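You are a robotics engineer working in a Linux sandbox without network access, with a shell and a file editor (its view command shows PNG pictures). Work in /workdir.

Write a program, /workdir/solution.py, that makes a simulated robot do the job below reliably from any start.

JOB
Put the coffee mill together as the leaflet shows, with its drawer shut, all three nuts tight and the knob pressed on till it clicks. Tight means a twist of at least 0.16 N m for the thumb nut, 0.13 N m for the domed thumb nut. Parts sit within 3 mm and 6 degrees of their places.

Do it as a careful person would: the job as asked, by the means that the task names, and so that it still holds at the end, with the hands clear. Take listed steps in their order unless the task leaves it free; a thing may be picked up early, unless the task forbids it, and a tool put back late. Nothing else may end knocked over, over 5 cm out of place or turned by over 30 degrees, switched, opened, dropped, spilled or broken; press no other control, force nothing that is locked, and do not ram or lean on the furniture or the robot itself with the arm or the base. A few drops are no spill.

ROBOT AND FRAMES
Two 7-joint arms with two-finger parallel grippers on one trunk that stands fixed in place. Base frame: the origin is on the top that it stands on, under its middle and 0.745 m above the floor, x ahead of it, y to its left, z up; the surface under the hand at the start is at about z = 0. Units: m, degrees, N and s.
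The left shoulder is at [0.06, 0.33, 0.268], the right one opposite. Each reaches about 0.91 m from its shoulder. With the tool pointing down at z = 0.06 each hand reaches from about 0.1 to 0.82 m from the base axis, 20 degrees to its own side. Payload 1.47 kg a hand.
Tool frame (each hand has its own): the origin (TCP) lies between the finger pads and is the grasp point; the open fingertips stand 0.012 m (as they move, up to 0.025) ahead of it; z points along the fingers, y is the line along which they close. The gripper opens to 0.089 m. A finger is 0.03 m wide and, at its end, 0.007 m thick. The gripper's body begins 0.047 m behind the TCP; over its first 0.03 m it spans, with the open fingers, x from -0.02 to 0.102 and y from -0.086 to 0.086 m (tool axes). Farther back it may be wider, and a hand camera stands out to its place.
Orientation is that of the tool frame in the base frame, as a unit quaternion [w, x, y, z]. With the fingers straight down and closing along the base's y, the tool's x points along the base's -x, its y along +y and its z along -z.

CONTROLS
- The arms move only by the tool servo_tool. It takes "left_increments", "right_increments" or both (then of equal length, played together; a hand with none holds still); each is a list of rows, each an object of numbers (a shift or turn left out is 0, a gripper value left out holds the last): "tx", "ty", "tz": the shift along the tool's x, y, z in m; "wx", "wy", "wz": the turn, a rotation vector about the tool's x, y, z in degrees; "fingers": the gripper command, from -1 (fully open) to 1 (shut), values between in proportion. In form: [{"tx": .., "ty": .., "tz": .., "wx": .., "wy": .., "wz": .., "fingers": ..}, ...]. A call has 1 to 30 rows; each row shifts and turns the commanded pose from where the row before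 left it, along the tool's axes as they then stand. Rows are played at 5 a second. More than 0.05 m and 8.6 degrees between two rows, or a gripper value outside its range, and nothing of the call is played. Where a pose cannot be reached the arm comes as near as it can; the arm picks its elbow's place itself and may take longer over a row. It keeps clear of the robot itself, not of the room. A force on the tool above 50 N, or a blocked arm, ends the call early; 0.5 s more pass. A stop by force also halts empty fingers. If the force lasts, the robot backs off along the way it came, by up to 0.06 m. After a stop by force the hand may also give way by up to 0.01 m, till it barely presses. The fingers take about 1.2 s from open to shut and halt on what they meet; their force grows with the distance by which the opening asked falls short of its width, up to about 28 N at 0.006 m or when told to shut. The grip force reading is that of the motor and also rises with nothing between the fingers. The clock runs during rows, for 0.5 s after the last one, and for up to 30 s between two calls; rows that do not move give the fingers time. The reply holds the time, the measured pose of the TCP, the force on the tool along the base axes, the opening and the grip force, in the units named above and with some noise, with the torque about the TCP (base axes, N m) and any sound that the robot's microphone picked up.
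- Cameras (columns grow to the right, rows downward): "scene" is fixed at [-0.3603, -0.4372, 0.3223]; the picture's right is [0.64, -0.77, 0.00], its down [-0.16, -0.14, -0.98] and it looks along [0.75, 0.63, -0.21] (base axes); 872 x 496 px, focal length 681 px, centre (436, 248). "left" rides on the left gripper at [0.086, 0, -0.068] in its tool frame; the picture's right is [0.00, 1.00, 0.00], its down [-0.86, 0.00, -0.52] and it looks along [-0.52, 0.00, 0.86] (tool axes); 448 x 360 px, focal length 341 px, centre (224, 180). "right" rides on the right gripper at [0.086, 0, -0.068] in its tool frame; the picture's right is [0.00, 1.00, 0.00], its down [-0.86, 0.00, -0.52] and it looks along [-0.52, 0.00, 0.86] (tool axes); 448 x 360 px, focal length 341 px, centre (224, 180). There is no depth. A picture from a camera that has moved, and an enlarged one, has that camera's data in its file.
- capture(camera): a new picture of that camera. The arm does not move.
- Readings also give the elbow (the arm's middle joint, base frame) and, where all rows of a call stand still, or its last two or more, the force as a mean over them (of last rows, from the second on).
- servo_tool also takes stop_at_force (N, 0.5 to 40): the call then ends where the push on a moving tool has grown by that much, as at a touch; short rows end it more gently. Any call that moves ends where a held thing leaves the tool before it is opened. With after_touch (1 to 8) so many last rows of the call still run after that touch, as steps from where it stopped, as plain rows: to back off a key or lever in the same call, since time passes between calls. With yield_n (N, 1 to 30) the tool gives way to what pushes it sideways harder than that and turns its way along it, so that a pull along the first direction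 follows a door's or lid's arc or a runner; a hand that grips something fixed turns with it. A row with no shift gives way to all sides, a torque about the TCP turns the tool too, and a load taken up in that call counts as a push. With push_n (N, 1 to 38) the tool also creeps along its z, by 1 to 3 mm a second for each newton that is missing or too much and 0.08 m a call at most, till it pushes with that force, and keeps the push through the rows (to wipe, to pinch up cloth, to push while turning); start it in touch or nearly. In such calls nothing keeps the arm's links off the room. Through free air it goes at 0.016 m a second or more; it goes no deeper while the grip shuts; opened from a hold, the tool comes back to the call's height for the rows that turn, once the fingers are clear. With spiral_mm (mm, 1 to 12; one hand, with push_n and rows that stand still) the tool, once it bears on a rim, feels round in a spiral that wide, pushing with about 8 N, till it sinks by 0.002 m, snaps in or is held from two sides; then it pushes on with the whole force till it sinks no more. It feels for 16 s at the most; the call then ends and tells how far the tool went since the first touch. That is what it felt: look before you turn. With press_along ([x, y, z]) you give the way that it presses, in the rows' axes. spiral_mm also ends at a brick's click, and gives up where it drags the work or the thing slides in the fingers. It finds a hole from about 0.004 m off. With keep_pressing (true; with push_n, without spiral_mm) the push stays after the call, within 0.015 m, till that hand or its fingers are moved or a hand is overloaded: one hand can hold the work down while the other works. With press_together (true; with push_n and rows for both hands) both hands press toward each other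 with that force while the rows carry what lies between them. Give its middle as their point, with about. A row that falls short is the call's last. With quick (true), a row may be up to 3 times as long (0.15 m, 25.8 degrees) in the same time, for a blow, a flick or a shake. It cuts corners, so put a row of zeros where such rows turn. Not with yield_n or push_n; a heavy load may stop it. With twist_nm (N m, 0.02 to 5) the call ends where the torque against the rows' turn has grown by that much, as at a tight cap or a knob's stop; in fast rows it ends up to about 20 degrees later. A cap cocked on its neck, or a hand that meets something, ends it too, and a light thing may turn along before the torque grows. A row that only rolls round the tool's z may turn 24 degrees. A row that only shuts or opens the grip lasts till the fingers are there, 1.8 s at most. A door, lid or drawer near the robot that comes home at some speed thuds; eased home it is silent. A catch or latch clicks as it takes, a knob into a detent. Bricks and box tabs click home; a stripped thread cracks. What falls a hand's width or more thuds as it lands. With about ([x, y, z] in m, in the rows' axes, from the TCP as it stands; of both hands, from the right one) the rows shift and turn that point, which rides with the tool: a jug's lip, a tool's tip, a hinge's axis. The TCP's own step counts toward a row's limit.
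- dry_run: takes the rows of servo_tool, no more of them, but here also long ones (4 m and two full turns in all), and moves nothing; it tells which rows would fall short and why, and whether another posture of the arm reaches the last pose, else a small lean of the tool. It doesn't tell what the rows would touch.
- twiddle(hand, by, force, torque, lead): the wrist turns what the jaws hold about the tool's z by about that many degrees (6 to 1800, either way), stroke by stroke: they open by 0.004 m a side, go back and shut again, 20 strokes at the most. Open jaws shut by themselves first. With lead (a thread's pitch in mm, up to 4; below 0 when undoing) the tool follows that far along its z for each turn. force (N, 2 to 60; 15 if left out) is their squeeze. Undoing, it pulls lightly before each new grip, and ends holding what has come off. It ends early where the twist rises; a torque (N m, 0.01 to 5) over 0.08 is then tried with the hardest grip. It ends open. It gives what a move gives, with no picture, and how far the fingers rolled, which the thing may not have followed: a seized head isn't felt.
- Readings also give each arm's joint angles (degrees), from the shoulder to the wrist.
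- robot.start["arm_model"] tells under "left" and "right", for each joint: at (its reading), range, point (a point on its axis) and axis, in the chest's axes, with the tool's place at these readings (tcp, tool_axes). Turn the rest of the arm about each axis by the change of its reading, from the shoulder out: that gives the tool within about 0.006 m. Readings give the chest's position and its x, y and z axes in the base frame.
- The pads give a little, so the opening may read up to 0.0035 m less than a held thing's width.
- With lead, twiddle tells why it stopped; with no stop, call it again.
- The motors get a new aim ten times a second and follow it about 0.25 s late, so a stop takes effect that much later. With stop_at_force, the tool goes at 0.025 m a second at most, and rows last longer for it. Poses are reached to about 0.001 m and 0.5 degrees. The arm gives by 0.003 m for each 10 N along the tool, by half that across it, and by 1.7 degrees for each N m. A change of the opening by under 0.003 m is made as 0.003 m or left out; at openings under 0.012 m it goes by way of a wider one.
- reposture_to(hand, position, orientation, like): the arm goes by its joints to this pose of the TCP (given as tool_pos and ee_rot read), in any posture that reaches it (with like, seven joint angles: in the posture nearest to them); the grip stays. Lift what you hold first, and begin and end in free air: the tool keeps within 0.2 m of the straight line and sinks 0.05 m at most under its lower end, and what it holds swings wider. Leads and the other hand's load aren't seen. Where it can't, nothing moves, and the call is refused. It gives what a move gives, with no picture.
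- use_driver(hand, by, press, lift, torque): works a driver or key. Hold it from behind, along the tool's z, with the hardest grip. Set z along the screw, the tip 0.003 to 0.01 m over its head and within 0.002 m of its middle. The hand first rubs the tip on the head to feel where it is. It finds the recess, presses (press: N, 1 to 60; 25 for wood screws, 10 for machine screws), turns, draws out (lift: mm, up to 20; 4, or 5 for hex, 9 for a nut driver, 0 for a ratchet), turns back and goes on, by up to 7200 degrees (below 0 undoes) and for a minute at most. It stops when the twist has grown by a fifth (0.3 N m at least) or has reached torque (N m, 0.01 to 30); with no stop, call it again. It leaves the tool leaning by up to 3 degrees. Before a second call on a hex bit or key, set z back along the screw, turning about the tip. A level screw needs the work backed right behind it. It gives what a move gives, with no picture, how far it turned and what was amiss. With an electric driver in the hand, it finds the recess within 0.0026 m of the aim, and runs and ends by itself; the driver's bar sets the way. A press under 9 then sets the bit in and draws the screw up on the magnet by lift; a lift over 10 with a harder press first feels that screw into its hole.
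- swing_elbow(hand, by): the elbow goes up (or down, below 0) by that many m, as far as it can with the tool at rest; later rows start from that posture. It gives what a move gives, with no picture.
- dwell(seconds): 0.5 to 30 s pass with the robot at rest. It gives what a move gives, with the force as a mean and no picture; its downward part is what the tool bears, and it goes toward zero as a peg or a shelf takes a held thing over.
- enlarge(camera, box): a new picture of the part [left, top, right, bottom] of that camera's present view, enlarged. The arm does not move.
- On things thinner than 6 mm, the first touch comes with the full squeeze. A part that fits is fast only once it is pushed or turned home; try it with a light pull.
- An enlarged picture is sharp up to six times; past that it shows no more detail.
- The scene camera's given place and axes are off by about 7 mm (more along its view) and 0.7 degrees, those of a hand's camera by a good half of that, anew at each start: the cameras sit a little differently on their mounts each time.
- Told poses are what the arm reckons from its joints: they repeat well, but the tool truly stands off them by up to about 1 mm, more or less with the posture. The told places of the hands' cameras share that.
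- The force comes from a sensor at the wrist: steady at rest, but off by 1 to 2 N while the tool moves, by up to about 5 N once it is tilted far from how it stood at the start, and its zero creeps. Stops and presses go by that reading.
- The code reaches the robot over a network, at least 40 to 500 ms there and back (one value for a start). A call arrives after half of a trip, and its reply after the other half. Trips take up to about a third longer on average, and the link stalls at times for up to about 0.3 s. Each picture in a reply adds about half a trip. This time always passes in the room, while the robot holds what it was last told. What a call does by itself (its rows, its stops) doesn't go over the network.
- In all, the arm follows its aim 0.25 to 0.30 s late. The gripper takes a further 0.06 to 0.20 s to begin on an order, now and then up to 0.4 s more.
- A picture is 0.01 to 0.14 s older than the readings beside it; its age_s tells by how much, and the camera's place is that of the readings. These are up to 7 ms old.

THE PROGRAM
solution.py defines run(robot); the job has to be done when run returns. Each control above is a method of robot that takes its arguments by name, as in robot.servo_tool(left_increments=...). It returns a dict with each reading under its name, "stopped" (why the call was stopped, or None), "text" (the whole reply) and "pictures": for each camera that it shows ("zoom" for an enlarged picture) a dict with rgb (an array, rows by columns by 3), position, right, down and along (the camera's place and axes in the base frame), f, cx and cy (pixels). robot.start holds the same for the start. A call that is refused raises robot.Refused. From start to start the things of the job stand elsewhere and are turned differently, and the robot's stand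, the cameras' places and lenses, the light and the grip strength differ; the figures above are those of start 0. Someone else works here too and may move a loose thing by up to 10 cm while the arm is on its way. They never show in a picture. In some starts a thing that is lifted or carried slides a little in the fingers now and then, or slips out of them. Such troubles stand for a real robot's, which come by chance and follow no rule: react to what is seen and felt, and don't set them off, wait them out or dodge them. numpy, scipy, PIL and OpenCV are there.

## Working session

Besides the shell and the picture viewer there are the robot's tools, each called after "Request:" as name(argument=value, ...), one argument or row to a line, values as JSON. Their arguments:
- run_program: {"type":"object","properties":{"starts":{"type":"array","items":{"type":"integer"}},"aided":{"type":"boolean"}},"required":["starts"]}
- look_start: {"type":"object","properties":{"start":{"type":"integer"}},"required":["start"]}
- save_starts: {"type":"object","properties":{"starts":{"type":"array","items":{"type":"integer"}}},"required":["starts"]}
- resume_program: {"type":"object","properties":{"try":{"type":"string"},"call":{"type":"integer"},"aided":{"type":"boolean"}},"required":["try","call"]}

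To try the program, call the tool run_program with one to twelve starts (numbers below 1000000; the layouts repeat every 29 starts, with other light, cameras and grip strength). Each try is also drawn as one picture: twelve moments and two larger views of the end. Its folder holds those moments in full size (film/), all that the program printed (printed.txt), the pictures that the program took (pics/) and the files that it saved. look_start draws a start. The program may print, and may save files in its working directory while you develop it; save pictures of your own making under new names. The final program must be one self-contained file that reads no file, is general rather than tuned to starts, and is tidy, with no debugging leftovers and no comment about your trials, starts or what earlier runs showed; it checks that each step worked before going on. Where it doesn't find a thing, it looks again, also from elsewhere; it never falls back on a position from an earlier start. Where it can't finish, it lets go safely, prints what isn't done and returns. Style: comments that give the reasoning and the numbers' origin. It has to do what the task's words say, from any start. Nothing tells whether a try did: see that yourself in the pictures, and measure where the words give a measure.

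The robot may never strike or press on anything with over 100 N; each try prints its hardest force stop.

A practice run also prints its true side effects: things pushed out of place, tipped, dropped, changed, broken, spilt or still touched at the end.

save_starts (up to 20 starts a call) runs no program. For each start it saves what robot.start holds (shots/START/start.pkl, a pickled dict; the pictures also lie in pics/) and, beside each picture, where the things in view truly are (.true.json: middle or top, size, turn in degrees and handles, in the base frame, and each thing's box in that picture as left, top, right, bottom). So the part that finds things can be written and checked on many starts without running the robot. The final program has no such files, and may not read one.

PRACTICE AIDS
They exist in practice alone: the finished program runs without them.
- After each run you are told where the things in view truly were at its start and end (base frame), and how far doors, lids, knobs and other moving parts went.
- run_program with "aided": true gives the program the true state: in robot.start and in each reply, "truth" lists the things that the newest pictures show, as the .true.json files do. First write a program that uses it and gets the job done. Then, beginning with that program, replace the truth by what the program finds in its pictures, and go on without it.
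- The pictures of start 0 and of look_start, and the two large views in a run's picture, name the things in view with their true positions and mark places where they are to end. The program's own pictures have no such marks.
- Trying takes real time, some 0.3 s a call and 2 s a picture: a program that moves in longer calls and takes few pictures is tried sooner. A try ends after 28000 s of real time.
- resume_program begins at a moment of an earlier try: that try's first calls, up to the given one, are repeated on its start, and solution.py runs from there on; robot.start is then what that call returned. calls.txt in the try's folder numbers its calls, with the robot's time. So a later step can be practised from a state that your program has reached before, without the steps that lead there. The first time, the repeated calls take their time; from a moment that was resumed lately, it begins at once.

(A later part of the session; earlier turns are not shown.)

```bash
cd /workdir && cat src/g_work.py
```

```text
# ---------------------------------------------------------------------------------------------
# The two hands in the scene: getting about, looking, picking up and putting down.
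# ---------------------------------------------------------------------------------------------
class Bench:
    def __init__(self, robot):
        readings = dict(robot.start)
        self.hands = [Hand(robot, name, readings) for name in ("right", "left")]
        self.scene = Scene(kit(), [hand.shoulder for hand in self.hands])

    def other(self, hand):
        return self.hands[hand is self.hands[0]]

    def hand_for(self, point):
        """The hand on whose side of the case the point lies."""
        return self.hands[int(point[1] > self.scene.case.pose[1, 3])]

    def round_about(self, hand, *but):
        return self.scene.solids(hand.part, *but) + self.other(hand).solids()

    # ---- getting about ----

    def routes(self, hand, goal):
        """Ways to the goal, the lower ones first: straight up, by the joints through some postures, and straight down.

        Long straight moves would wind the spare joint up little by little, till the arm sticks.
        """
        start = hand.pose
        lowest_top = min(start[2, 3], goal[2, 3])
        if norm(start[:2, 3] - goal[:2, 3]) > 130:
            # On a long way a load keeps above the cloths, and an empty hand above all that may have been moved.
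            lowest_top = max(lowest_top, 120) if hand.part else 200
        for unwind, top in itertools.product((False, True), lowest_top + np.array([0, 30, 65, 110, 160, 220, 290])):
            up, over = (shift(z=max(0.0, top - pose[2, 3])) @ pose for pose in (start, goal))
            first, last = hand.joints.solve(up, hand.read("joint angles")), hand.plain_posture(over)
            if first is not None and last is not None:
                # With the upper arm upright, the first and third joints can undo each other.
                upright = [[first[0] + k * first[2], 0, (1 - k) * first[2], 100, 0, 80, first[6]] for k in (0, 1)]
                yield up, np.array([first, *upright * unwind, last]), over

    def travel(self, hand, goal):
        """Takes the hand, with what it holds, to the goal by the first way that is free."""
        points, solids, ends = hand.points(), self.round_about(hand), (hand.pose, goal)
        room = [gap(apply(end, points), solids) for end in ends]

        def free(pose):
            # Close to the ends the way can't be wider than it is there.
            away = [norm(pose[:2, 3] - end[:2, 3]) + 2 * apart(pose, end)[1] for end in ends]
            need = min(20, *(r + 0.3 * a for r, a in zip(room, away))) - 1.5
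            return gap(apply(pose, points), solids, need + 1) > need

        far, turned = apart(*ends)
        if far < 130 and turned < 20 and all(map(free, between(*ends, 15))) and hand.reaches(goal):
            return hand.move(goal, 25.0)
        refusals = 0
        for up, postures, over in self.routes(hand, goal):
            across = [hand.joints.forward(a + t * (b - a))[0] for a, b in zip(postures, postures[1:])
                      for t in np.linspace(0, 1, int(norm(b - a) / 4) + 2)]
            if refusals < 4 and all(map(free, between(hand.pose, up, 18) + across + between(over, goal, 18))):
                if apart(hand.pose, up)[0] > 3:
                    hand.move(up, 25.0 if hand.part else 40.0)
                if not all(map(hand.reposture, postures[1:])):
                    refusals += 1
                    trace("refused", postures)
                elif apart(hand.pose, goal)[0] < 3:
                    return None
                elif hand.reaches(goal):
                    return hand.move(goal, 25.0 if hand.part else 40.0)
                else:
                    break
        raise Setback(f"the {hand.name} hand has no free way")

    def park(self, hand):
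        if apart(hand.pose, hand.parking)[0] > 20:
            self.travel(hand, hand.parking)

    # ---- looking ----

    def view(self, hand, target, distance, bearing, pitch, unlike=(), blockers=()):
        """Brings the camera about so far from the target, from another side than the pictures `unlike`."""
        self.park(self.other(hand))
        options = []
        for farther, round_by, steeper in itertools.product((0, 50, -40), range(-180, 180, 20), (0, -14, 14)):
            tool = camera_pose(target, distance + farther, bearing + round_by, pitch + steeper)
            eye = (tool @ CAMERA)[:3, 3]
            cost = 0.6 * hand.strain(tool) + (round_by / 70) ** 2 + (steeper / 20) ** 2 + (farther / 70) ** 2
            cost += sum((max(0, 38 - angle(eye - target, p.eye - target)) / 9) ** 2 for p in unlike)
            options.append((cost, tool, eye))
        options = [option for option in sorted(options, key=lambda o: o[0])[:60] if option[0] < np.inf]
        around = target + 12.0 * np.array([X, -X, Y, -Y, Z])

        def hidden(eye):
            return sum(shape.hides(apply(inv(at), around), apply(inv(at), eye)).sum() for shape, at in blockers)

        tries = 0
        for _, tool, _ in sorted(options, key=lambda o: o[0] + hidden(o[2])):
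            if tries < 8 and gap(apply(tool, hand.points()), self.scene.solids(hand.part), 30) > 25:
                try:
                    return self.travel(hand, tool)
                except Setback:
                    tries += 1
        raise Setback(f"the {hand.name} hand finds no place to look from")

    def look_closer(self, point, radius, hand=None, blockers=None):
        """Enlarged pictures of the point from two sides, one from each for every radius given."""
        hand, pictures, radii = hand or self.hand_for(point), [], np.atleast_1d(radius)
        blockers = self.scene.blockers() if blockers is None else blockers
        for _ in range(2):
            bearing = twist_of(hand.pose)
            self.view(hand, point, max(250, 2.6 * radii[0]), bearing, 59, pictures[:1], blockers)
            pictures += [hand.look(point, r) for r in radii]
        return pictures

    def look_sideways(self, hand, shots):
        """Pictures (target, radius) from where the hand is and from either side, without turning it.

        Seen like this, what is left of the camera's error is the same for a part and for its seat.
        """
        home, pictures = hand.pose, [[hand.look(*shot)] for shot in shots]
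        points, solids = hand.points(), self.round_about(hand)
        for aside in (1, -1):
            for offset in ((0, 50, -10), (0, 45, -45), (-30, 30, -40), (30, 20, -50)):
                goal = home @ shift(*np.multiply(offset, (1, aside, 1)))
                way = np.vstack([apply(pose, points) for pose in between(hand.pose, goal, 15)[1:]])
                if hand.stretch(goal) > 195 and gap(way, solids) > 6:
                    hand.move(goal)
                    for series, shot in zip(pictures, shots):
                        series.append(hand.look(*shot))
                    break
        self.travel(hand, home)
        return pictures

    def survey(self, distance=340, pitch=75, rows=(230, 450)):
        """Whole pictures of all the table within reach, each hand taking its side."""
        pictures = {}
        for hand, columns in zip(self.hands, ((-370, -230, -90, 50), (520, 380, 240, 100))):
            pictures[hand] = []
            for i, y in enumerate(columns):
                for x in rows[::1 if i % 2 else -1]:
                    target = np.array([x, y, 0.0])
                    bearing = heading(target - hand.shoulder) + 45 * hand.side
                    self.view(hand, target, distance, hand.side * max(0, hand.side * bearing), pitch)
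                    pictures[hand].append(hand.look())
        return pictures

    def get_bearings(self):
        """Surveys the table and finds out how the hands' cameras sit."""
        pictures, tips = self.survey(), {}
        for hand in self.hands[::-1]:
            hand.wood = wood_colour(pictures[hand])
            self.view(hand, np.array([230.0, 90.0, 0.0]), 380, 30 * hand.side, 59)
            shots = [hand.look(apply(hand.pose, (0, y, 0)), 27) for y in (-48, 48)]
            hand.open_to(30)
            hand.wait(0.2)
            shots.append(hand.look(apply(hand.pose, (0, 0, 10)), 30))
            hand.open_to(FULL_OPEN)
            tips[hand] = [(pose, picture) for picture in shots for _, pose in picture.blockers]
            for picture in shots:
                picture.blockers = []
            hand.mount = rough_mount(tips[hand])
            for picture in pictures[hand]:
                picture.wood = hand.wood
                picture.set_mount(hand.mount)
        everything = sum(pictures.values(), [])
        if not self.scene.find_case(everything):
            raise Setback("the case wasn't found")
        for hand in self.hands:
            top, of_case = apply(self.scene.case.pose, (0, 0, CASE_TOP)), []
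            for distance, bearing, pitch in ((230, 0, 59), (370, 0, 70), (330, 70, 50), (270, 140, 70)):
                self.view(hand, top, distance, hand.side * bearing, pitch)
                of_case.append(hand.look(top, 120))
            self.scene.case.pose, hand.mount = calibrate(hand.mount, self.scene.case.pose, of_case, tips[hand])
            trace("mount", hand.name, hand.mount[:3, 3], rotvec(hand.mount), self.scene.case.pose[:3, 3], agreement(CASE, self.scene.case.pose, of_case))
            for picture in pictures[hand]:
                picture.set_mount(hand.mount)
        self.scene.find_surroundings(everything)
        self.scene.find_parts(everything, self.look_closer)

    def look_for(self, thing, point):
        """Finds a part, or the case, that isn't where it was: first round that point, then all over the table."""
        scene = self.scene
        hand = next((hand for hand in self.hands if hand.part), self.hand_for(point))
        for survey in (None, (340, 75, (230, 450)), (400, 62, (190, 490))):
            pictures = [] if not survey else sum(self.survey(*survey).values(), [])
            for _ in range(0 if survey else 3):
                self.view(hand, point * [1, 1, 0], 400, twist_of(hand.pose), 72, pictures)
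                pictures.append(hand.look())
            if thing is scene.case and scene.find_case(pictures):
                return
            scene.find_parts(pictures, self.look_closer)
            if thing is not scene.case and thing.pose is not None:
                return
        raise Setback(f"the {thing.name} is nowhere to be seen")

    def measure(self, part, pictures, slack=None):
        """Fits a resting part anew.  A tilt too small to be told from none is taken as none."""
        shape, blockers = part.shape, self.scene.blockers(part)
        pose = fit(shape, part.pose, pictures, (4, 3, 2, 1.5, 1.2, 0.8, 0.6), slack, blockers)
        if tilt_of(pose) < max(1.2, 80 / shape.radius):
            pose = spun(pose, apply(pose, shape.middle), swing(pose[:3, 2], Z))
            pose = fit(shape, pose, pictures, (0.8, 0.6, 0.5), (5, 5, 5, 0.01, 0.01, 10), blockers)
        return agreement(shape, pose, pictures, blockers), pose

    def measure_case(self, pictures, *but):
        """Fits the case anew, and with it all that is on it.  Tells whether it is still about where it was."""
        scene = self.scene
        blockers = scene.blockers(scene.case, *but)
        pose = fit(CASE, scene.case.pose, pictures, (6, 4, 3, 2, 1.2, 0.8, 0.6), (5, 5, 2, 0.1, 0.1, 3), blockers)
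        sure = agreement(CASE, pose, pictures, blockers)
        trace("case", round(sure, 2), (pose - scene.case.pose)[:3, 3], rotvec(pose @ inv(scene.case.pose))[2], show=(pictures, [(CASE, pose)]))
        if sure > 0.45:
            scene.move_mill(pose)
        return sure > 0.45

    def look_at_mill(self, hand, focus, radius):
        """Measures the case from where the hand is, and gives enlarged pictures of the focus."""
        top = apply(self.scene.case.pose, CASE_TOP * Z)
        wide, close = self.look_sideways(hand, [(top, 110), (focus, radius)])
        if not self.measure_case(wide, hand.part) and not self.measure_case(self.look_closer(top, 110, hand, []), hand.part):
            self.look_for(self.scene.case, top)
            raise Setback("the case has moved")
        return close

    # ---- picking up ----

    def pick(self, part, plan):
        hand, shape, part.pose = plan.hand, part.shape, plan.start
        trace("plan", part.name, plan.hand.name, round(plan.cost, 1), "tilt", round(angle((part.pose @ plan.grip)[:3, 2], -Z)), "grip", plan.grip[:3, 3], plan.spread)
        part.failures.append((hand, part.pose @ plan.grip))
        self.park(self.other(hand))
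        self.travel(hand, part.pose @ plan.grip @ shift(z=-STAND_OFF))
        hand.open_to(plan.width + plan.spread)
        pictures, = self.look_sideways(hand, [(part.middle, shape.radius + 8)])
        sure, pose = self.measure(part, pictures)
        trace("before pick", round(sure, 2), apply(pose, shape.middle) - part.middle, round(tilt_of(pose), 1), show=(pictures, [(shape, pose)]))
        tool = pose @ plan.grip
        far, turned = apart(tool, part.pose @ plan.grip)
        part.pose = pose
        if sure < 0.45:
            part.lose()
        if sure < 0.45 or far > 6 or turned > 10:
            raise Setback(f"the {part.name} isn't where it was")
        hand.move(tool @ shift(z=-STAND_OFF), step=15.0)
        blocked = hand.feel(tool, 6.0, 5.0)
        if not blocked or apart(hand.pose, tool)[0] < 2:
            hand.align(hand.pose @ shift(z=-0.7) if blocked else tool)
            hand.open_to(0)
            hand.wait(0.2)
        trace("gripped", blocked, hand.opening, plan.width, hand.read("wrist_force"))
        # The pads give by up to 3.5 mm.
        if not max(plan.width - 4.5, 0.4) < hand.opening < plan.width + 2.5:
            hand.open_to(plan.width + plan.spread)
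            hand.move(hand.pose @ shift(z=-STAND_OFF), step=15.0)
            raise Setback(f"the grip on the {part.name} failed")
        # The shutting fingers draw the part to their middle.
        hand.hold = shift(y=-(inv(hand.pose) @ tool)[1, 3]) @ inv(hand.pose) @ pose
        hand.part, hand.gripped = part, hand.opening
        hand.last_seen = self.see_in_hand(hand, hand.hold)
        part.failures.pop()
        hand.move(shift(z=20) @ hand.pose, step=8.0)

    def see_in_hand(self, hand, near, search=False):
        """The belief in the held part's pose as the hand's camera shows it, and that pose in the tool frame."""
        shape, tool = hand.part.shape, hand.pose
        starts = [tool @ near]
        picture = hand.look(apply(starts[0], shape.middle), shape.radius + 8)
        picture.blockers = fingers(tool, hand.opening)
        if search:
            # Between flat pads a part can only slide in their plane, and swing round the line across them.
            shifts = lattice(1.5, (-12, 12), (0, 0), (-9, 15)) @ tool[:3, :3].T
            swung = [spun(starts[0], apply(tool, 18 * Z), by * tool[:3, 1]) for by in range(-42, 43, 6)]
            merits = [scan(shape, pose, shifts, [picture], 1.2) for pose in swung]
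            starts += [shift(shifts[merits[i].argmax()]) @ swung[i] for i in np.argsort(-np.max(merits, 1))[:4]]
        slack = (2, 0.5, 2, 3, 6, 3)
        poses = [fit(shape, pose, [picture], (2.5, 1.5, 1, 0.6, 0.4, 0.3), slack, (), tool[:3, :3]) for pose in starts]
        sure, pose = max(((agreement(shape, pose, [picture]), pose) for pose in poses), key=lambda f: f[0])
        change = inv(tool) @ pose @ inv(near)
        trace("in hand", round(sure, 2), apply(change, apply(near, shape.middle)) - apply(near, shape.middle), rotvec(change), show=([picture], [(shape, pose)]))
        return sure, inv(tool) @ pose

    def has_slid(self, hand):
        """Tells whether the held part has slid in the fingers, and allows for it."""
        sure_before, before = hand.last_seen
        sure, seen = self.see_in_hand(hand, before)
        if sure < 0.85 * sure_before:
            sure, seen = self.see_in_hand(hand, before, search=True)
        centre = shift(hand.part.shape.middle)
        far, turned = apart(seen @ centre, before @ centre)
        # One picture places a part to about 0.6 mm and 0.7 degrees.
        if far < 1.2 and turned < 2 or sure < 0.6 * sure_before:
            return False
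        hand.hold, hand.last_seen = seen @ inv(before) @ hand.hold, (sure, seen)
        hand.part.pose = hand.pose @ hand.hold
        return True

    # ---- putting down ----

    def hover(self, hand, seat, index):
        """Brings the held part to the start of the seat's way, and measures both."""
        def go():
            self.travel(hand, seat.pose(index, seat.way[0]) @ inv(hand.hold))

        go()
        if self.has_slid(hand):
            go()
        base = seat.base
        if base in self.scene.mill:
            close = self.look_at_mill(hand, seat.pose(index)[:3, 3], hand.part.shape.radius + 12)
            # The crank is the only base that can turn by itself.
            slack = (1, 1, 1, 0.01, 0.01, 2 if base.shape is CRANK else 0.01)
            pose = fit(base.shape, base.pose, close, (2.5, 1.5, 1, 0.6, 0.4), slack, self.scene.blockers(base, hand.part))
            trace("base", round(agreement(base.shape, pose, close, self.scene.blockers(base, hand.part)), 2), (pose - base.pose)[:3, 3], show=(close, [(base.shape, pose)]))
            if base is self.scene.case:
                self.scene.move_mill(pose)
            base.pose = pose
            self.has_slid(hand)

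    def lower(self, hand, seat, index):
        """Lowers the held part on to its seat by feel."""
        def tool(step=np.eye(4)):
            return seat.pose(index, step) @ inv(hand.hold)

        def short():
            return (hand.pose - tool())[2, 3]

        hand.align(tool(seat.way[0]))
        if not hand.feel(tool(seat.way[-1]), 4.0, 5.0):
            self.has_slid(hand)
            hand.align(tool(seat.way[-1]))
            met = hand.feel(shift(z=-3) @ tool(), 5.0)
            trace("fed", met, (hand.pose - tool())[:3, 3])
            if short() > SEATED:
                self.has_slid(hand)
            if short() > SEATED and seat.base in self.scene.mill:
                # It bears on a rim or has stuck, so it feels round for the hole.
                reply = hand.servo([{}] * 10, push_n=8.0, spiral_mm=3.0, press_along=(-hand.pose[2, :3]).tolist())
                trace("spiral", reply["stopped"], (hand.pose - tool())[:3, 3], hand.read("wrist_force"))
                hand.move(shift(z=1.0) @ hand.pose)
        if short() > SEATED + 1 and seat.base in self.scene.mill:
            hand.part.failures.append((hand, tool()))
            hand.move(shift(z=(tool(seat.way[0]) - hand.pose)[2, 3]) @ hand.pose, 8.0)
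            raise Setback(f"the {hand.part.name} doesn't go on")

    def let_go(self, hand):
        part, tool = hand.part, hand.pose
        _, spread = room_to_grip(tool, hand.gripped, (part.shape, part.pose), self.scene.solids(part))
        hand.part = None
        hand.open_to(hand.gripped + (spread or 7))
        hand.move(tool @ shift(z=-STAND_OFF), step=12.0)

    def resting_plan(self, part, keep_off):
        """A seat on the table and a plan for it: upright if that can be done, or else on its side."""
        table, spots_free = Thing("table", None, np.eye(4)), self.scene.free_spots(part, keep_off)
        sideways = [turn(axis, 90) for axis in ((Y, -Y, X, -X) if part.shape.period else (Y,))]
        for attitudes in ([np.eye(4)], sideways):
            resting = [shift(z=-lowest(part.shape, pose)) @ pose for pose in attitudes]
            places = [shift(spot) @ spin @ shift(-apply(pose, part.shape.middle) * [1, 1, 0]) @ pose
                      for spot in spots_free for spin in any_way_round(np.eye(4)) for pose in resting]
            seat = Seat(table, places, [(0, 0, 35), (0, 0, 6)])
            plan = best_plan(self.scene, self.hands, part, seat)
            if plan:
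                return seat, plan
        return None, None
```

```bash
cd /workdir && cat src/a_geom.py src/b_parts.py
```

```text
import bisect
import collections
import functools
import heapq
import itertools

import cv2
import numpy as np
from scipy import ndimage
from scipy.spatial import ConvexHull
from scipy.spatial.transform import Rotation

# ---------------------------------------------------------------------------------------------
# Poses are 4 x 4 matrices.  Lengths are in mm and angles in degrees, except in calls to the robot.
# ---------------------------------------------------------------------------------------------
X, Y, Z = np.eye(3)
norm = np.linalg.norm


def unit(v):
    return v / np.maximum(norm(v, axis=-1, keepdims=True), 1e-9)


def shift(x=0.0, y=0.0, z=0.0):
    pose = np.eye(4)
    pose[:3, 3] = (x, y, z) if np.isscalar(x) else x
    return pose


def turn(axis, degrees=1.0):
    pose = np.eye(4)
    pose[:3, :3] = Rotation.from_rotvec(np.asarray(axis, float) * degrees, degrees=True).as_matrix()
    return pose


def inv(pose):
    return np.linalg.inv(pose)


def apply(pose, points):
    return np.asarray(points, float) @ pose[:3, :3].T + pose[:3, 3]


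def rotvec(pose):
    return Rotation.from_matrix(pose[:3, :3]).as_rotvec(degrees=True)


def angle(a, b):
    return float(np.degrees(np.arccos(np.clip(unit(a) @ unit(b), -1, 1))))


def heading(v):
    return float(np.degrees(np.arctan2(v[1], v[0])))


def wrap(degrees, period=360.0):
    return (degrees + period / 2) % period - period / 2


def spun(pose, about, by):
    """The pose turned by the rotation vector `by` (base axes) round the point `about`."""
    return shift(about) @ turn(by) @ shift(-np.asarray(about)) @ pose


def swing(a, b):
    """The rotation vector of the shortest turn from direction a to direction b."""
    axis = np.cross(a, b)
    return (unit(axis) if norm(axis) > 1e-6 else unit(np.cross(a, [0.6, 0.8, 0.1]))) * angle(a, b)


# ---------------------------------------------------------------------------------------------
# Shapes: turned and extruded pieces.  A shape knows its edges (for finding it in pictures) and
# the distance from any point to it (for what hides what, and for keeping clear).
# ---------------------------------------------------------------------------------------------
def polygon_distance(corners, u, v):
    """Signed distance from the points (u, v) to a polygon, below 0 inside."""
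    square, inside = np.full(u.shape, np.inf), np.zeros(u.shape, bool)
    for a, b in zip(corners, np.roll(corners, -1, 0)):
        (du, dv), pu, pv = b - a, u - a[0], v - a[1]
        t = np.clip((pu * du + pv * dv) / (du * du + dv * dv), 0, 1)
        square = np.minimum(square, (pu - t * du) ** 2 + (pv - t * dv) ** 2)
        if dv:
            inside ^= ((a[1] > v) != (b[1] > v)) & (pu < pv * du / dv)
    return np.where(inside, -1, 1) * np.sqrt(square)


class Piece:
    """A polygon that is turned round z (given as r, z) or drawn out along z (given as x, y)."""

    def __init__(self, corners, heights=None, at=np.eye(4), hole=False, stuff=""):
        corners = np.array(corners, float)
        u, v = corners.T
        self.corners = corners if u @ np.roll(v, -1) > v @ np.roll(u, -1) else corners[::-1]
        self.heights, self.at, self.hole, self.stuff = heights, at, hole, stuff

    def distance(self, points):
        x, y, z = apply(inv(self.at), points).T
        if self.heights is None:
            # The side that lies on the axis is no surface, so it is moved out of the way.
            corners = self.corners - np.outer(self.corners[:, 0] == 0, [50, 0])
            return polygon_distance(corners, np.hypot(x, y), z)
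        across = polygon_distance(self.corners, x, y)
        along = np.maximum(self.heights[0] - z, z - self.heights[1])
        outside = np.hypot(np.maximum(across, 0), np.maximum(along, 0))
        return outside + np.minimum(np.maximum(across, along), 0)

    def lines(self):
        """The mesh's lines, each as: start, end and the normals of the two faces that meet there."""
        a, b = self.corners, np.roll(self.corners, -1, 0)
        out = unit((b - a)[:, ::-1] * [1, -1])
        lines = []
        for p, q, n, before in zip(a, b, out, np.roll(out, 1, 0)):
            if self.heights is not None:
                low, high = self.heights
                side = [*n, 0]
                lines += [([*p, low], [*q, low], side, -Z), ([*p, high], [*q, high], side, Z),
                          ([*p, low], [*p, high], side, [*before, 0])]
                continue
            step = np.pi / 24
            for t in np.arange(48) * step:
                def at(rz, dt):
                    return [rz[0] * np.cos(t + dt * step), rz[0] * np.sin(t + dt * step), rz[1]]
                if p[0] > 0:
                    lines.append((at(p, 0), at(p, 1), at(n, 0.5), at(before, 0.5)))
                if abs(n[0]) > 0.05 and p[0] + q[0] > 0:
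                    lines.append((at(p, 0), at(q, 0), at(n, 0.5), at(n, -0.5)))
        lines = np.array(lines, float) @ self.at[:3, :3].T
        lines[:, :2] += self.at[:3, 3]
        lines[:, 2:] *= -1 if self.hole else 1
        return lines


def lathe(*profile, **more):
    return Piece(profile, **more)


def rod(radius, low, high, **more):
    return lathe((0, low), (radius, low), (radius, high), (0, high), **more)


def box(x0, x1, y0, y1, z0, z1, **more):
    return Piece([(x0, y0), (x1, y0), (x1, y1), (x0, y1)], (z0, z1), **more)


class Shape:
    MARGIN = 8.0

    def __init__(self, *pieces, cell=0.5, period=360):
        """`period` is the turn round z after which it looks the same again, or 0 for a round shape."""
        self.pieces, self.cell, self.period = pieces, cell, period
        lines = np.concatenate([piece.lines() for piece in pieces])
        length = norm(lines[:, 1] - lines[:, 0], axis=1)
        count = np.ceil(length / (2.5 * cell)).astype(int)
        share = np.concatenate([(np.arange(n) + 0.5) / n for n in count])[:, None]
        start, end, first, second = np.repeat(lines, count, 0).transpose(1, 0, 2)
        points = start + share * (end - start)
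        outward = unit(first + second)
        # Lines that are buried in another piece, or where two pieces lie flush, are no edges.
        keep = (self.exact(points + 0.3 * outward) > 0.05) & (np.abs(self.exact(points)) < 0.25)
        keep &= np.minimum(self.exact(points + 0.3 * first), self.exact(points + 0.3 * second)) > -0.25
        self.points, self.along, self.outward = points[keep], unit(end - start)[keep], outward[keep]
        self.first, self.second = first[keep], second[keep]
        self.length = np.repeat(length / count, count)[keep]
        self.crease = (self.first * self.second).sum(1) < 0.8
        self.low, self.high = self.points.min(0), self.points.max(0)
        self.middle, self.radius = (self.low + self.high) / 2, norm(self.high - self.low) / 2
        self.field = None
        self.skin, self.facing, self.stuff = self.surface(max(2.5, 3 * cell))

    def surface(self, spacing):
        """Evenly spread points on the faces, with their normals and what they are made of."""
        axes = [np.linspace(a, b, int((b - a) / spacing) + 2) for a, b in zip(self.low - 0.1, self.high + 0.1)]
        points = np.stack(np.meshgrid(*axes), -1).reshape(-1, 3)
        points = points[np.abs(self.exact(points)) < 0.55 * spacing]
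        points = np.random.default_rng(0).permutation(points)  # so that any part of the list is a fair sample
        for _ in range(2):
            d = self.exact(points)
            normals = unit(np.stack([self.exact(points + 0.05 * e) - d for e in (X, Y, Z)], 1))
            points = points - d[:, None] * normals
        solid = [piece for piece in self.pieces if not piece.hole]
        nearest = np.argmin([piece.distance(points) for piece in solid], axis=0)
        return points, normals, np.array([piece.stuff for piece in solid])[nearest]

    def exact(self, points):
        distance = np.full(len(points), np.inf)
        for piece in self.pieces:
            d = piece.distance(points)
            distance = np.maximum(distance, -d) if piece.hole else np.minimum(distance, d)
        return distance

    def distance(self, points):
        """As exact(), but read from a table that is made at the first use."""
        origin = self.low - self.MARGIN
        if self.field is None:
            xs, ys, zs = (np.arange(a, b + self.MARGIN, self.cell) for a, b in zip(origin, self.high))
            plane = np.stack(np.meshgrid(0, ys, zs, indexing="ij"), -1).reshape(-1, 3)
            slices = [self.exact(plane + x * X).astype(np.float32) for x in xs]
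            self.field = np.reshape(slices, (len(xs), len(ys), len(zs)))
        index = np.rint((points - origin) / self.cell).astype(int)
        held = np.clip(index, 0, np.array(self.field.shape) - 1)
        beyond = np.sqrt(((index - held) ** 2).sum(-1)) * self.cell
        return self.field[held[..., 0], held[..., 1], held[..., 2]] + beyond

    def hides(self, points, eye):
        """Which points (in the shape's frame) are hidden from the eye by this shape."""
        ray = unit(eye - points)
        nearest = ((self.middle - points) * ray).sum(1)
        todo = np.flatnonzero(norm(points + nearest[:, None] * ray - self.middle, axis=1) < self.radius)
        depth = np.maximum(nearest - self.radius, self.cell)
        hidden = np.zeros(len(points), bool)
        while len(todo):
            d = self.distance(points[todo] + depth[todo, None] * ray[todo])
            hidden[todo] = d < -0.3 * self.cell
            depth[todo] += np.maximum(d, 2 * self.cell)
            todo = todo[~hidden[todo] & (depth[todo] < nearest[todo] + self.radius)]
        return hidden

    def edges(self, eye, most):
        """Evenly spread points (as indices) on the outlines and creases that the eye sees."""
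        ray = eye - self.points
        a, b = (ray * self.first).sum(1) > 0, (ray * self.second).sum(1) > 0
        index = np.flatnonzero((a != b) | (self.crease & a))
        seen = norm(np.cross(unit(ray[index]), self.along[index]), axis=1) * self.length[index]
        run = np.cumsum(seen)
        index = np.unique(index[np.searchsorted(run, (np.arange(most) + 0.5) / most * run[-1])])
        return index[~self.hides(self.points[index] + 0.6 * self.cell * self.outward[index], eye)]


def gap(points, solids, most=20.0):
    """How far the points keep from the table and from the solids (shape, pose), up to `most`."""
    least = min(most, points[:, 2].min())
    low, high = points.min(0), points.max(0)
    for shape, pose in solids:
        middle = apply(pose, shape.middle)
        if least < 0 or norm(middle - np.clip(middle, low, high)) > shape.radius + least:
            continue
        local = (points - pose[:3, 3]) @ pose[:3, :3]
        local = local[(np.abs(local - shape.middle) < shape.high - shape.middle + least).all(1)]
        if len(local):
            rough = shape.distance(local)
            if rough.min() < least + shape.cell:
                least = min(least, shape.exact(local[np.argsort(rough)[:60]]).min())
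    return least


def collide(poses, points, solids):
    """For each pose, whether the points surely come within 1 mm of something.  Quicker than gap()."""
    points = np.array([apply(pose, points) for pose in poses])
    hit = points[..., 2].min(1) < 1
    for shape, pose in solids:
        which, index = np.nonzero((norm(points - apply(pose, shape.middle), axis=-1) < shape.radius) & ~hit[:, None])
        local = (points[which, index] - pose[:3, 3]) @ pose[:3, :3]
        hit[which[shape.distance(local) < 1 - 0.5 * shape.cell]] = True
    return hit
# ---------------------------------------------------------------------------------------------
# The kit, measured on enlarged pictures.  Each part has its origin under it, on the axis of the
# mill, and stands as it will in the mill, whose x points from the drawer to the back.
# ---------------------------------------------------------------------------------------------
POST_Y, POST_TOP = 55.0, 142.0
CASE_HALF, CASE_TOP, PLINTH_TOP = 64.0, 80.0, 12.0
CRANK_ARM = 80.0
BOARD_TOP = 10.0


def segment(radius, chord):
    t = np.linspace(-1, 1, 28) * np.arccos(chord / radius)
    return radius * np.c_[np.cos(t), np.sin(t)]


def rounded(half, low, high, radius):
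    t = np.radians([0, 30, 60, 90, 90, 120, 150, 180, 180, 210, 240, 270, 270, 300, 330, 360])
    middles = [(half - radius, high - radius), (radius - half, high - radius),
               (radius - half, low + radius), (half - radius, low + radius)]
    return np.repeat(middles, 4, 0) + radius * np.c_[np.cos(t), np.sin(t)]


def pin(radius, low, high, **more):
    return lathe((0, low), (radius, low), (radius, high - 1), (radius - 1, high), (0, high), **more)


# The plinth's edges are rounded by 3 mm; the box that has the same outline from above is a little smaller.
CASE = Shape(
    box(-89.6, 73.6, -73.6, 73.6, 1.4, 10.6, stuff="grey"),
    box(-63.7, 63.7, -63.7, 63.7, PLINTH_TOP, 79.7, stuff="brown"), box(-63.8, 32, -30.3, 30.3, 11.9, 47.7, hole=True),
    lathe((0, 79.8), (25, 79.8), (23.4, 78.3), (23.4, 66.3), (5.6, 66.3), (4, 65), (4, 58), (0, 58), hole=True),
    *(pin(2.9, 79.7, POST_TOP, at=shift(y=y), stuff="grey") for y in (-POST_Y, POST_Y)), cell=1.5)
DRAWER = Shape(
    box(0, 93.3, -28, 28, 0, 34.2, stuff="wood"), box(0, 89.1, -24, 24, 4.4, 34.25, hole=True),
    box(0, 93.35, -24, 24, 31.1, 34.25, hole=True), box(-6.3, 0, -33.8, 33.8, 0.4, 38.5, stuff="brown"),
    lathe((0, 0), (4, 0), (4, 8.8), (7, 8.8), (8, 9.8), (8, 16), (6.5, 17.5), (0, 17.5),
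          at=shift(-6.3, 0, 21.4) @ turn(Y, -90), stuff="brass"), cell=1.0)
SQUARE = Shape(box(-3.3, 3.3, -3.3, 3.3, 89.8, 101.3, stuff="grey"), pin(2.5, 101.3, 112, stuff="grey"), cell=0.25)
SPINDLE = Shape(
    lathe((0, 0), (3, 0), (4, 1), (4, 13.7), (15.5, 13.7), (15.5, 17.5), (7.7, 37.5), (4.9, 37.5), (4.9, 89.8),
          (0, 89.8), stuff="grey"), *SQUARE.pieces, period=0)
RING = Shape(lathe((19.4, 0), (22, 0), (23, 1), (23, 27), (22, 28), (19.4, 28), stuff="grey"), period=0)
HOPPER = Shape(lathe((23.6, 0), (27, 0), (27, 14), (46, 30.7), (46, 42), (43.5, 42), (43.5, 32.6), (23.6, 14.7),
                     stuff="copper"), cell=0.8, period=0)
BRIDGE = Shape(box(-11, 11, -67, 67, 0, 7.8, stuff="grey"), rod(5.6, -0.05, 7.85, hole=True),
               *(rod(3.7, -0.05, 7.85, hole=True, at=shift(y=y)) for y in (-POST_Y, POST_Y)), period=180)
NUT = Shape(lathe((4.1, 0), (6.8, 0), (6.8, 4), (11.4, 4), (11.4, 14), (4.1, 14), (3.2, 13.1), (3.2, 0.9),
                  stuff="brass"), cell=0.4, period=0)
LID = Shape(
    Piece(segment(46.7, 12), (7.2, 10.5), stuff="brown"), Piece(segment(41, 12.4), (0, 7.2), stuff="wood"),
    lathe((0, 10.5), (4.9, 10.5), (4.9, 14.8), (5.9, 14.8), (6.9, 15.8), (6.9, 25), (6.3, 26.4), (4.9, 27), (0, 27),
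          at=shift(27), stuff="brass"))
WHEEL = Shape(lathe((6.4, 0), (16.4, 0), (16.4, 11.8), (6.4, 11.8), (5.5, 10.9), (5.5, 0.9), stuff="grey"), cell=0.4, period=0)
CRANK = Shape(
    rod(11, 0, 11, stuff="red"), box(0, CRANK_ARM, -5.8, 5.8, 3.8, 10.9, stuff="red"),
    rod(8, 0, 11, at=shift(CRANK_ARM), stuff="red"), pin(2.9, 11, 23, at=shift(CRANK_ARM), stuff="grey"),
    box(-3.9, 3.9, -3.9, 3.9, -0.05, 11.05, hole=True))
DOME = Shape(lathe((3.5, 0), (10.4, 0), (10.4, 12), (9, 12), (8, 16), (4.9, 19.5), (0, 20.8), (0, 12), (2.7, 12),
                   (2.7, 0.8), stuff="grey"), cell=0.4, period=0)
KNOB = Shape(lathe((4.4, 0), (7.5, 0), (7.5, 2.9), (13, 14), (13.6, 19.7), (13.3, 28), (10.8, 33), (5.3, 35.5),
                   (0, 36), (0, 13), (3.3, 13), (3.3, 1), stuff="ebony"), cell=0.4, period=0)

# What stands round about: two boards that the parts come on, one with a holder and one with two
# battens, and the leaflet, which leans back.
BOARD = Shape(box(-135, 135, -120, 120, 0, BOARD_TOP, stuff="wood"), cell=2.0)
HOLDER = Shape(lathe((4.5, 10), (19.8, 10), (19.8, 26), (4.5, 26), at=shift(75, -65), stuff="wood"))
BATTENS = Shape(*(box(10, 50, y - 4, y + 4, 10, 18, stuff="wood") for y in (-30, 30)))
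LEAFLET = Shape(box(0, 3, -210, 210, 3, 300, at=turn(Y, 27.3), stuff="grey"), cell=3.0)

# ---------------------------------------------------------------------------------------------
# The hand, in the tool frame: the sizes given with the robot, and the rest from pictures that
# one hand took of the other.  A finger has its origin at the middle of its pad's tip.
# ---------------------------------------------------------------------------------------------
FULL_OPEN = 88.8
CAMERA = shift(86, 0, -68) @ turn(Y, -31.25) @ turn(Z, 90)
EDGEWISE = turn(X, 90) @ turn(Y, 90)  # for outlines given as (y, z) and drawn out along x
FLATWISE = turn(X, 90)                # for outlines given as (x, z) and drawn out along y
PAD_END = 2.2                         # the rubber ends that far short of the nominal fingertip
BACKING = box(-8.3, 8.3, 7, 13.9, -44, -12.7)
TIP = Shape(Piece(rounded(14.9, -39.6, -PAD_END, 2.8), (-2, -0.15), at=FLATWISE),
            Piece(rounded(16.3, -41, -2.1, 1.5), (-7, -2), at=FLATWISE), BACKING, cell=0.6)
FINGER = Shape(
    Piece(rounded(16, -41, 0, 2), (-7, 0), at=FLATWISE), BACKING, box(-13, 13, 4, 17, -58, -39),
    Piece([(8, -44), (14, -38), (32, -56), (50, -60), (50, -80), (8, -80)], (-8, 8), at=EDGEWISE), cell=1.0)
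PALM = Shape(
    Piece([(-20, -46), (26, -46), (37, -150), (-37, -150)], (-52, 52), at=FLATWISE),
    box(-54, -28, -22, 22, -119, -79), box(68, 106, -14, 14, -94, -60),
    Piece([(30, -130), (30, -112), (75, -80), (85, -92)], (-7, 7), at=FLATWISE),
    rod(50, -290, -150), cell=3.0)


def tip_ahead(opening):
    """The fingers hang on links of 55 mm, so their tips come forward as they shut (12 to 25 mm)."""
    return 12.0 + np.sqrt(55.0 ** 2 - (opening / 2 - 9) ** 2) - 42.05


def fingers(tool, opening):
    return [(FINGER, tool @ turn(Z, side) @ shift(0, opening / 2, tip_ahead(opening))) for side in (0, 180)]


@functools.lru_cache(maxsize=64)
def hull(opening):
    """Points on the hand.  The palm is known less well than the fingers, so it is taken 3 mm larger."""
    finger = np.vstack([FINGER.points[::2], FINGER.skin[::3]])
    palm = np.vstack([PALM.skin + 3 * PALM.facing, PALM.points[::2] + 3 * PALM.outward[::2]])
    return np.vstack([palm, *(apply(pose, finger) for _, pose in fingers(np.eye(4), opening))])


@functools.lru_cache(maxsize=64)
def sketch(opening):
    """A few of the hand's points: its outermost ones and a sample of the rest."""
    points = hull(opening)
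    return np.vstack([points[ConvexHull(points).vertices[::2]], points[::25]])


# The robot's own foot plate, mast and arm bases.
FOOT = Shape(box(-60, 100, -45, 45, 0, 100), rod(40, 0, 420), cell=4.0)
ARM_BASE = Shape(rod(66, 0, 330), cell=4.0)
```

```bash
cd /workdir && cat src/d_hand.py src/f_grip.py
```

```text
# ---------------------------------------------------------------------------------------------
# One arm: moving, feeling, gripping and looking.
# ---------------------------------------------------------------------------------------------
DOWN = turn(Y, 180)  # fingers straight down, camera toward the robot


class Setback(Exception):
    """A step didn't go as meant.  It is tried again from a fresh look."""


def twist_of(tool):
    """How far the tool is turned round the vertical, apart from its lean."""
    return heading((turn(swing(tool[:3, 2], -Z)) @ tool @ DOWN)[:2, 0])


def camera_pose(target, distance, bearing, pitch):
    """The tool pose from which its camera looks at `target` along that bearing and down by `pitch`."""
    camera = turn(Z, bearing) @ turn(Y, pitch) @ turn(Y, 90) @ turn(Z, 90) @ shift(z=-distance)
    return shift(target) @ camera @ inv(CAMERA)


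def rows_along(poses):
    rows = []
    for a, b in zip(poses, poses[1:]):
        step = inv(a) @ b
        rows.append(dict(zip(("tx", "ty", "tz", "wx", "wy", "wz"), map(float, (*step[:3, 3] / 1000, *rotvec(step))))))
    return rows


def apart(a, b):
    """How far two poses are from each other, in mm and in degrees."""
    return float(norm(a[:3, 3] - b[:3, 3])), float(norm(rotvec(a @ inv(b))))


def between(a, b, step):
    """Poses from a to b, at most `step` mm and 8 degrees apart."""
    far, by = b[:3, 3] - a[:3, 3], rotvec(b @ inv(a))
    count = int(max(norm(far) / step, norm(by) / 8)) + 2
    return [shift(t * far) @ spun(a, a[:3, 3], t * by) for t in np.linspace(0, 1, count)]


class Joints:
    """The arm's model."""

    def __init__(self, model, chest):
        self.at, self.axes, self.limits = (np.array(model[key], float) for key in ("at", "axis", "range"))
        self.points = 1000 * np.add(model["point"], chest)
        self.tool = shift(1000 * np.add(model["tcp"], chest))
        self.tool[:3, :3] = Rotation.from_matrix(np.transpose(model["tool_axes"])).as_matrix()

    def forward(self, angles):
        """The tool's pose, and how it shifts (in units of 5 mm) and turns per degree of each joint."""
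        chain, points, axes = np.eye(4), [], []
        for point, axis, by in zip(self.points, self.axes, angles - self.at):
            points.append(apply(chain, point))
            axes.append(chain[:3, :3] @ axis)
            chain = chain @ spun(np.eye(4), point, axis * by)
        tool = chain @ self.tool
        return tool, np.vstack([np.radians(np.cross(axes, tool[:3, 3] - points)).T / 5, np.transpose(axes)])

    def solve(self, goal, angles):
        """Joint angles for that pose near the given ones, or None.  The upper arm's twist is changed last."""
        ease = np.array([1, 1, 0.2, 1, 1, 1, 1.0])
        for _ in range(40):
            tool, rates = self.forward(angles)
            error = np.r_[(goal - tool)[:3, 3] / 5, rotvec(goal @ inv(tool))]
            if norm(error) < 0.2:
                return angles
            step = ease * np.linalg.lstsq(np.vstack([rates * ease, 0.05 * np.eye(7)]), np.r_[error, np.zeros(7)])[0]
            angles = np.clip(angles + step / max(1, norm(step) / 25), *(self.limits + [4, -4]).T)
        return None


class Hand:
    WRIST = (0, 0, -247)  # where the forearm comes to the tool's axis

    def __init__(self, robot, name, readings):
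        self.robot, self.name, self.readings = robot, name, readings
        self.side = 1 if name == "left" else -1
        self.joints = Joints(robot.start["arm_model"][name], robot.start["chest position"])
        self.shoulder = self.joints.points[0]
        self.parking = shift(320, 450 * self.side, 330) @ turn(Z, 70 * self.side) @ DOWN
        self.mount, self.wood = np.eye(4), None
        self.part, self.hold = None, None  # what it holds, and that part's pose in the tool frame
        self.gripped = 0.0                 # the opening at which it took that part
        self.last_seen = (0.0, None)       # the belief and the pose that its camera last gave for it

    def call(self, control, **arguments):
        reply = getattr(self.robot, control)(**arguments)
        self.readings.update(reply)
        if self.part:
            self.part.pose = self.pose @ self.hold
            if self.opening < 0.5 * self.gripped:
                self.lose_grip()
        return reply

    def lose_grip(self):
        part, self.part = self.part, None
        part.lose()
        raise Setback(f"the {part.name} slipped out of the fingers")

    def read(self, what):
        return np.array(self.readings[f"{self.name}_{what}"], float)

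    @property
    def pose(self):
        pose = shift(self.read("tool_pos") * 1000)
        pose[:3, :3] = Rotation.from_quat(np.roll(self.read("ee_rot"), -1)).as_matrix()
        return pose

    @property
    def opening(self):
        return float(np.clip(self.read("gripper_width") * 1000, 0, FULL_OPEN))

    def points(self):
        """Points on the hand and on what it holds, in the tool frame."""
        load = [apply(self.hold, self.part.shape.skin[:700])] if self.part else []
        return np.vstack([hull(round(self.opening)), *load])

    def solids(self):
        return [(PALM, self.pose), *fingers(self.pose, self.opening)]

    def bearing_to(self, tool):
        return heading(apply(tool, self.WRIST) - self.shoulder)

    def roll(self, tool):
        """About where the last joint stands for this pose.  It ends where the camera faces the shoulder."""
        return wrap(twist_of(tool) - self.bearing_to(tool) - 180)

    def stretch(self, tool):
        return norm(apply(tool, self.WRIST) - self.shoulder)

    def strain(self, tool):
        """How awkward a pose is.  The elbow is fully bent at a stretch of 166 mm and straight near 710."""
        stretch, tilt = self.stretch(tool), angle(tool[:3, 2], -Z)
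        if not 205 < stretch < 690 or tilt > 82 or norm(apply(tool, self.WRIST)[:2] - self.shoulder[:2]) < 150:
            return np.inf
        over = np.array([(265 - stretch) / 35, (stretch - 600) / 40, (abs(self.roll(tool)) - 110) / 30, tilt / 40])
        return float((np.maximum(over, 0) ** 2).sum())

    def plain_posture(self, tool):
        """Joint angles for the pose with the elbow on top, from where all joints have room both ways."""
        for forearm in (0, 70, -70):
            guess = [-self.side * self.bearing_to(tool), 0, 0, 110, forearm, 80, self.side * self.roll(tool)]
            angles = self.joints.solve(tool, np.array(guess, float))
            if angles is not None and abs(angles[2]) < 50:
                return angles
        return None

    def reposture(self, angles):
        goal = self.joints.forward(angles)[0]
        try:
            reply = self.call("reposture_to", hand=self.name, position=(goal[:3, 3] / 1000).tolist(), like=angles.tolist(),
                              orientation=np.roll(Rotation.from_matrix(goal[:3, :3]).as_quat(), 1).tolist())
        except self.robot.Refused:
            return False
        if reply["stopped"]:
            self.wait(1.0)
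            raise Setback(f"the {self.name} arm didn't get there ({reply['stopped']})")
        return True

    def reaches(self, *goals):
        rows = rows_along([self.pose, *goals])
        return "fall short" not in self.robot.dry_run(**{f"{self.name}_increments": rows})["text"]

    def servo(self, rows, **options):
        for first in range(0, len(rows), 30):
            reply = self.call("servo_tool", **{f"{self.name}_increments": rows[first:first + 30]}, **options)
            if reply["stopped"]:
                break
        return reply

    def wait(self, seconds):
        return self.servo([{}] * round(5 * seconds))

    def move(self, goal, step=40.0):
        """Goes straight to the goal, with two still rows at the end for the arm to catch up."""
        reply = self.servo(rows_along(between(self.pose, goal, step)) + [{}, {}])
        if reply["stopped"] or apart(self.pose, goal)[0] > 12:
            self.wait(1.0)  # if the stop was for a slip, the fingers shut meanwhile
            raise Setback(f"the {self.name} arm didn't get there ({reply['stopped']})")

    def align(self, goal, within=0.3):
        """A move ends up to 1 mm off, but the readings tell by how much, so that is made up for."""
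        for _ in range(4):
            far, turned = apart(self.pose, goal)
            if far < within and turned < 0.4:
                break
            self.move(goal, step=15.0)

    def feel(self, goal, force=5.0, step=4.0):
        """Goes toward the goal till something is in the way.  Tells whether it was."""
        return bool(self.servo(rows_along(between(self.pose, goal, step)), stop_at_force=force)["stopped"])

    def open_to(self, opening):
        self.servo([{"fingers": float(np.clip(1 - 2 * opening / FULL_OPEN, -1, 1))}])

    def look(self, target=None, radius=None):
        """A picture from where the hand is: the whole view, or enlarged to `radius` round `target`."""
        tool = self.pose
        if target is None:
            told = self.robot.capture(camera=self.name)["pictures"][self.name]
        else:
            wide = self.robot.start["pictures"][self.name]
            size = np.array(wide["rgb"].shape[1::-1])
            p = apply(inv(tool @ CAMERA @ self.mount), target)
            # Enlarging gains nothing beyond six times.
            half = np.clip(wide["f"] * radius / p[2] / size[1], 1 / 12, 1 / 2) * size
            centre = np.clip(p[:2] / p[2] * wide["f"] + (wide["cx"], wide["cy"]), half, size - half)
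            corners = [int(round(c)) for c in (*(centre - half), *(centre + half))]
            told = self.robot.enlarge(camera=self.name, box=corners)["pictures"]["zoom"]
        load = [(self.part.shape, self.part.pose)] if self.part else []
        return Picture(told, tool, self.mount, fingers(tool, self.opening) + load, self.wood)
# ---------------------------------------------------------------------------------------------
# Choosing a grip that suits both where a part lies and where it is to go.
# ---------------------------------------------------------------------------------------------
class Site:
    """Where pads can bear on a part: along a line `band` long, on two sides `width` apart.

    The pose lies midway, with y across the pads and z along the line, down through the part.
    """

    def __init__(self, at, width, band, cost=0.0):
        self.pose, self.width, self.band, self.cost = at @ DOWN, width, band, cost

    def grips(self, lean):
        """Tool poses in the part's frame, with their costs.  Deep and central grips hold best."""
        line = np.linspace(-0.5, 0.5, 21) * self.band
        across, along = line * np.sin(np.radians(lean)), line * np.cos(np.radians(lean))
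        for x, depth in itertools.product((0, -6, 6, -10, 10), (3.5, 5, 6.5, 8.5, 11, 15, 20)):
            covered = self.band * np.mean((np.abs(x - across) < 14) & (depth - along > PAD_END))
            if covered > min(4.0, 0.55 * self.band):
                cost = 2 * max(0.0, 1 - covered / min(self.band, 16)) + 0.5 * (x / 10) ** 2 + (3 / depth) ** 2
                yield self.cost + cost, self.pose @ turn(Y, lean) @ shift(-x, 0, depth - tip_ahead(self.width))


class Seat:
    """Where a part is to go: poses on a base that are all as good, and the way in as shifts from them.

    The base is looked at from the first place on that way.
    """

    def __init__(self, base, places, way, rest=0.0):
        """`rest` is how far above its place the part comes to rest, if it must then be screwed or pressed."""
        self.base, self.places, self.rest = base, places, rest
        self.way = [shift(step) for step in np.array(way, float)]

    def pose(self, index, step=np.eye(4)):
        return self.base.pose @ step @ shift(z=self.rest) @ self.places[index]

    def sweep(self, index, points, step):
        """Where points (in the part's frame) pass on the way in."""
        way = [self.pose(index, at) for at in (*self.way, np.eye(4))]
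        return np.vstack([apply(p, points) for a, b in zip(way, way[1:]) for p in between(a, b, step)])


def any_way_round(pose):
    return [pose @ turn(Z, spin) for spin in range(0, 360, 15)]


Plan = collections.namedtuple("Plan", "cost hand start grip width spread index")
STAND_OFF = 45.0  # the hand comes in along its fingers from that far back
SEATED = 1.8      # a part that stops within that of its place has got there


def tightness(least):
    """The cost of passing that near to something.  Things are located to about 0.5 mm."""
    return np.inf if least < 1.0 else (max(0.0, 4.5 - least) / 2.5) ** 2


def room_to_grip(tool, width, own, solids):
    """The cost, and how much wider than the part the fingers should be as they come or go."""
    cost = tightness(gap(apply(tool, hull(round(width + 2))), solids, 5))
    if cost == np.inf:
        return np.inf, 0
    choices = []
    for spread, penalty in ((14, 0.0), (8, 0.4)):
        points = hull(round(min(width + spread, FULL_OPEN)))
        sweep = np.vstack([apply(tool @ shift(z=-back), points) for back in (0, 6, 14, 26, STAND_OFF)])
        choices.append((max(cost, tightness(gap(sweep, solids + [own], 5))) + penalty, spread))
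        if choices[-1][0] <= cost + 0.4:
            break
    return min(choices)


def best_plan(scene, hands, part, seat, most=16.0):
    """The best way to take the part and bring it to the seat without letting go, if one costs under `most`."""
    shape, solids, loose = part.shape, scene.solids(part), scene.blockers(part, *scene.mill)
    # With its y level, a round part that lies offers a grip in which both fingers are equally high.
    starts = [part.pose] if shape.period else any_way_round(part.pose @ turn(Z, heading(part.pose[2, :2])))
    places = [seat.pose(index) for index in range(len(seat.places))]
    free = [i for i in range(len(places)) if gap(seat.sweep(i, shape.skin[:700], 8) + 4 * Z, loose) > 2]

    def picking_room(index, grip, width):
        return room_to_grip(starts[index] @ grip, width, (shape, starts[index]), solids)

    def placing_room(index, grip, width):
        room, _ = room_to_grip(places[index] @ grip, width, (shape, places[index]), solids)
        if room < np.inf:
            room = max(room, tightness(gap(seat.sweep(index, apply(grip, hull(round(width))), 12), solids, 5)))
        return room, 0

    def ranked(hand, grip, poses, indices):
        """Each option as (cost, whether room is counted in, index).  What has failed before is shunned."""
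        def cost(tool):
            near = [apart(tool, pose) for failed, pose in part.failures if failed is hand]
            return hand.strain(tool) + 2.0 * sum(far < 40 and turned < 25 for far, turned in near)

        return sorted(option for i in indices if (option := (cost(poses[i] @ grip), False, i))[0] < np.inf)

    def offers():
        for hand in hands:
            if hand.part is part:
                grip = inv(hand.hold)
                yield hand, "held", 0.0, grip, hand.gripped, [(0.0, True, 0)], ranked(hand, grip, places, free)
                return
        for hand, site, lean in itertools.product(hands, part.sites, range(-165, 181, 15)):
            rough = site.pose @ turn(Y, lean) @ shift(z=-15)
            picking = ranked(hand, rough, starts, range(len(starts)))
            placing = picking and ranked(hand, rough, places, free)
            for kind, (cost, grip) in enumerate(site.grips(lean) if placing else ()):
                yield hand, (site, lean, kind), cost, grip, site.width, list(picking), list(placing)

    queue, order, sifted, rooms = [], itertools.count(), set(), {("held", 0, 0): (0, 0)}

    def enqueue(offer):
        if offer[-1] and offer[-2]:
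            heapq.heappush(queue, (offer[2] + offer[-1][0][0] + offer[-2][0][0], next(order), offer))

    for offer in offers():
        enqueue(offer)
    # Room is costly to work out, so it is only added to whatever is cheapest so far.
    while queue and queue[0][0] < most and len(rooms) < 4000:
        total, _, offer = heapq.heappop(queue)
        hand, key, _, grip, width, *ends = offer
        if (hand, key) not in sifted:
            sifted.add((hand, key))
            for options, poses in zip(ends[key == "held":], (starts, places)[key == "held":]):
                hit = collide([poses[i] @ grip for _, _, i in options], sketch(round(width + 2)), solids)
                options[:] = itertools.compress(options, ~hit)
            if key == "held" or all(ends) and shape.distance(apply(grip, hull(round(width + 2)))).min() > 0.2:
                enqueue(offer)
            continue
        (_, picked, start), (_, placed, index) = (options[0] for options in ends)
        if picked and placed:
            return Plan(total, hand, starts[start], grip, width, rooms[key, 0, start][1], index)
        end = int(not placed)
        strain, _, index = ends[end].pop(0)
        if (key, end, index) not in rooms:
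            rooms[key, end, index] = (picking_room, placing_room)[end](index, grip, width)
        room = rooms[key, end, index][0]
        poses = (places[index], seat.pose(index, seat.way[0])) if end else (starts[index],)
        if room < np.inf and all(hand.plain_posture(pose @ grip) is not None for pose in poses):
            bisect.insort(ends[end], (strain + room, True, index))
        enqueue(offer)
    return None


def kit():
    """The parts in the leaflet's order, each with the places where it can be gripped."""
    def across(at, width, band):
        return [Site(at @ turn(Z, spin), width, band) for spin in (0, 180)]

    def round_by(radius, low, high, cost=0.0):
        return [Site(shift(z=(low + high) / 2), 2 * radius, high - low, cost)]

    return [
        Thing("drawer", DRAWER, sites=[site for x in (20, 30, 45) for site in across(shift(x, 0, 24), 56, 18)]),
        Thing("spindle", SPINDLE, sites=round_by(4.9, 66, 88) + round_by(4.9, 46, 68, 0.3)),
        Thing("burr ring", RING, sites=round_by(23, 17, 27)),
        # The hopper is wider than the fingers open.  Flat pads on its curved wall stay 5.2 mm apart.
        Thing("hopper", HOPPER, sites=across(shift(0, 43.4, 38), 5.2, 8)),
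        Thing("bridge bar", BRIDGE, sites=across(shift(z=3.9) @ turn(Z, 90), 22, 7.8)),
        *(Thing("thumb nut", NUT, sites=round_by(11.6, 4, 14)) for _ in range(2)),
        *(Thing("half lid", LID, sites=[Site(at, 13.8, 9) for at in any_way_round(shift(27, 0, 20.5))]) for _ in range(2)),
        Thing("notched wheel", WHEEL, sites=round_by(16.6, 0, 11.8)),
        Thing("crank", CRANK, sites=across(shift(29, 0, 7.4), 11.6, 7)),
        Thing("domed nut", DOME, sites=round_by(10.6, 0, 12)),
        Thing("knob", KNOB, sites=round_by(13.4, 15, 28))]
```

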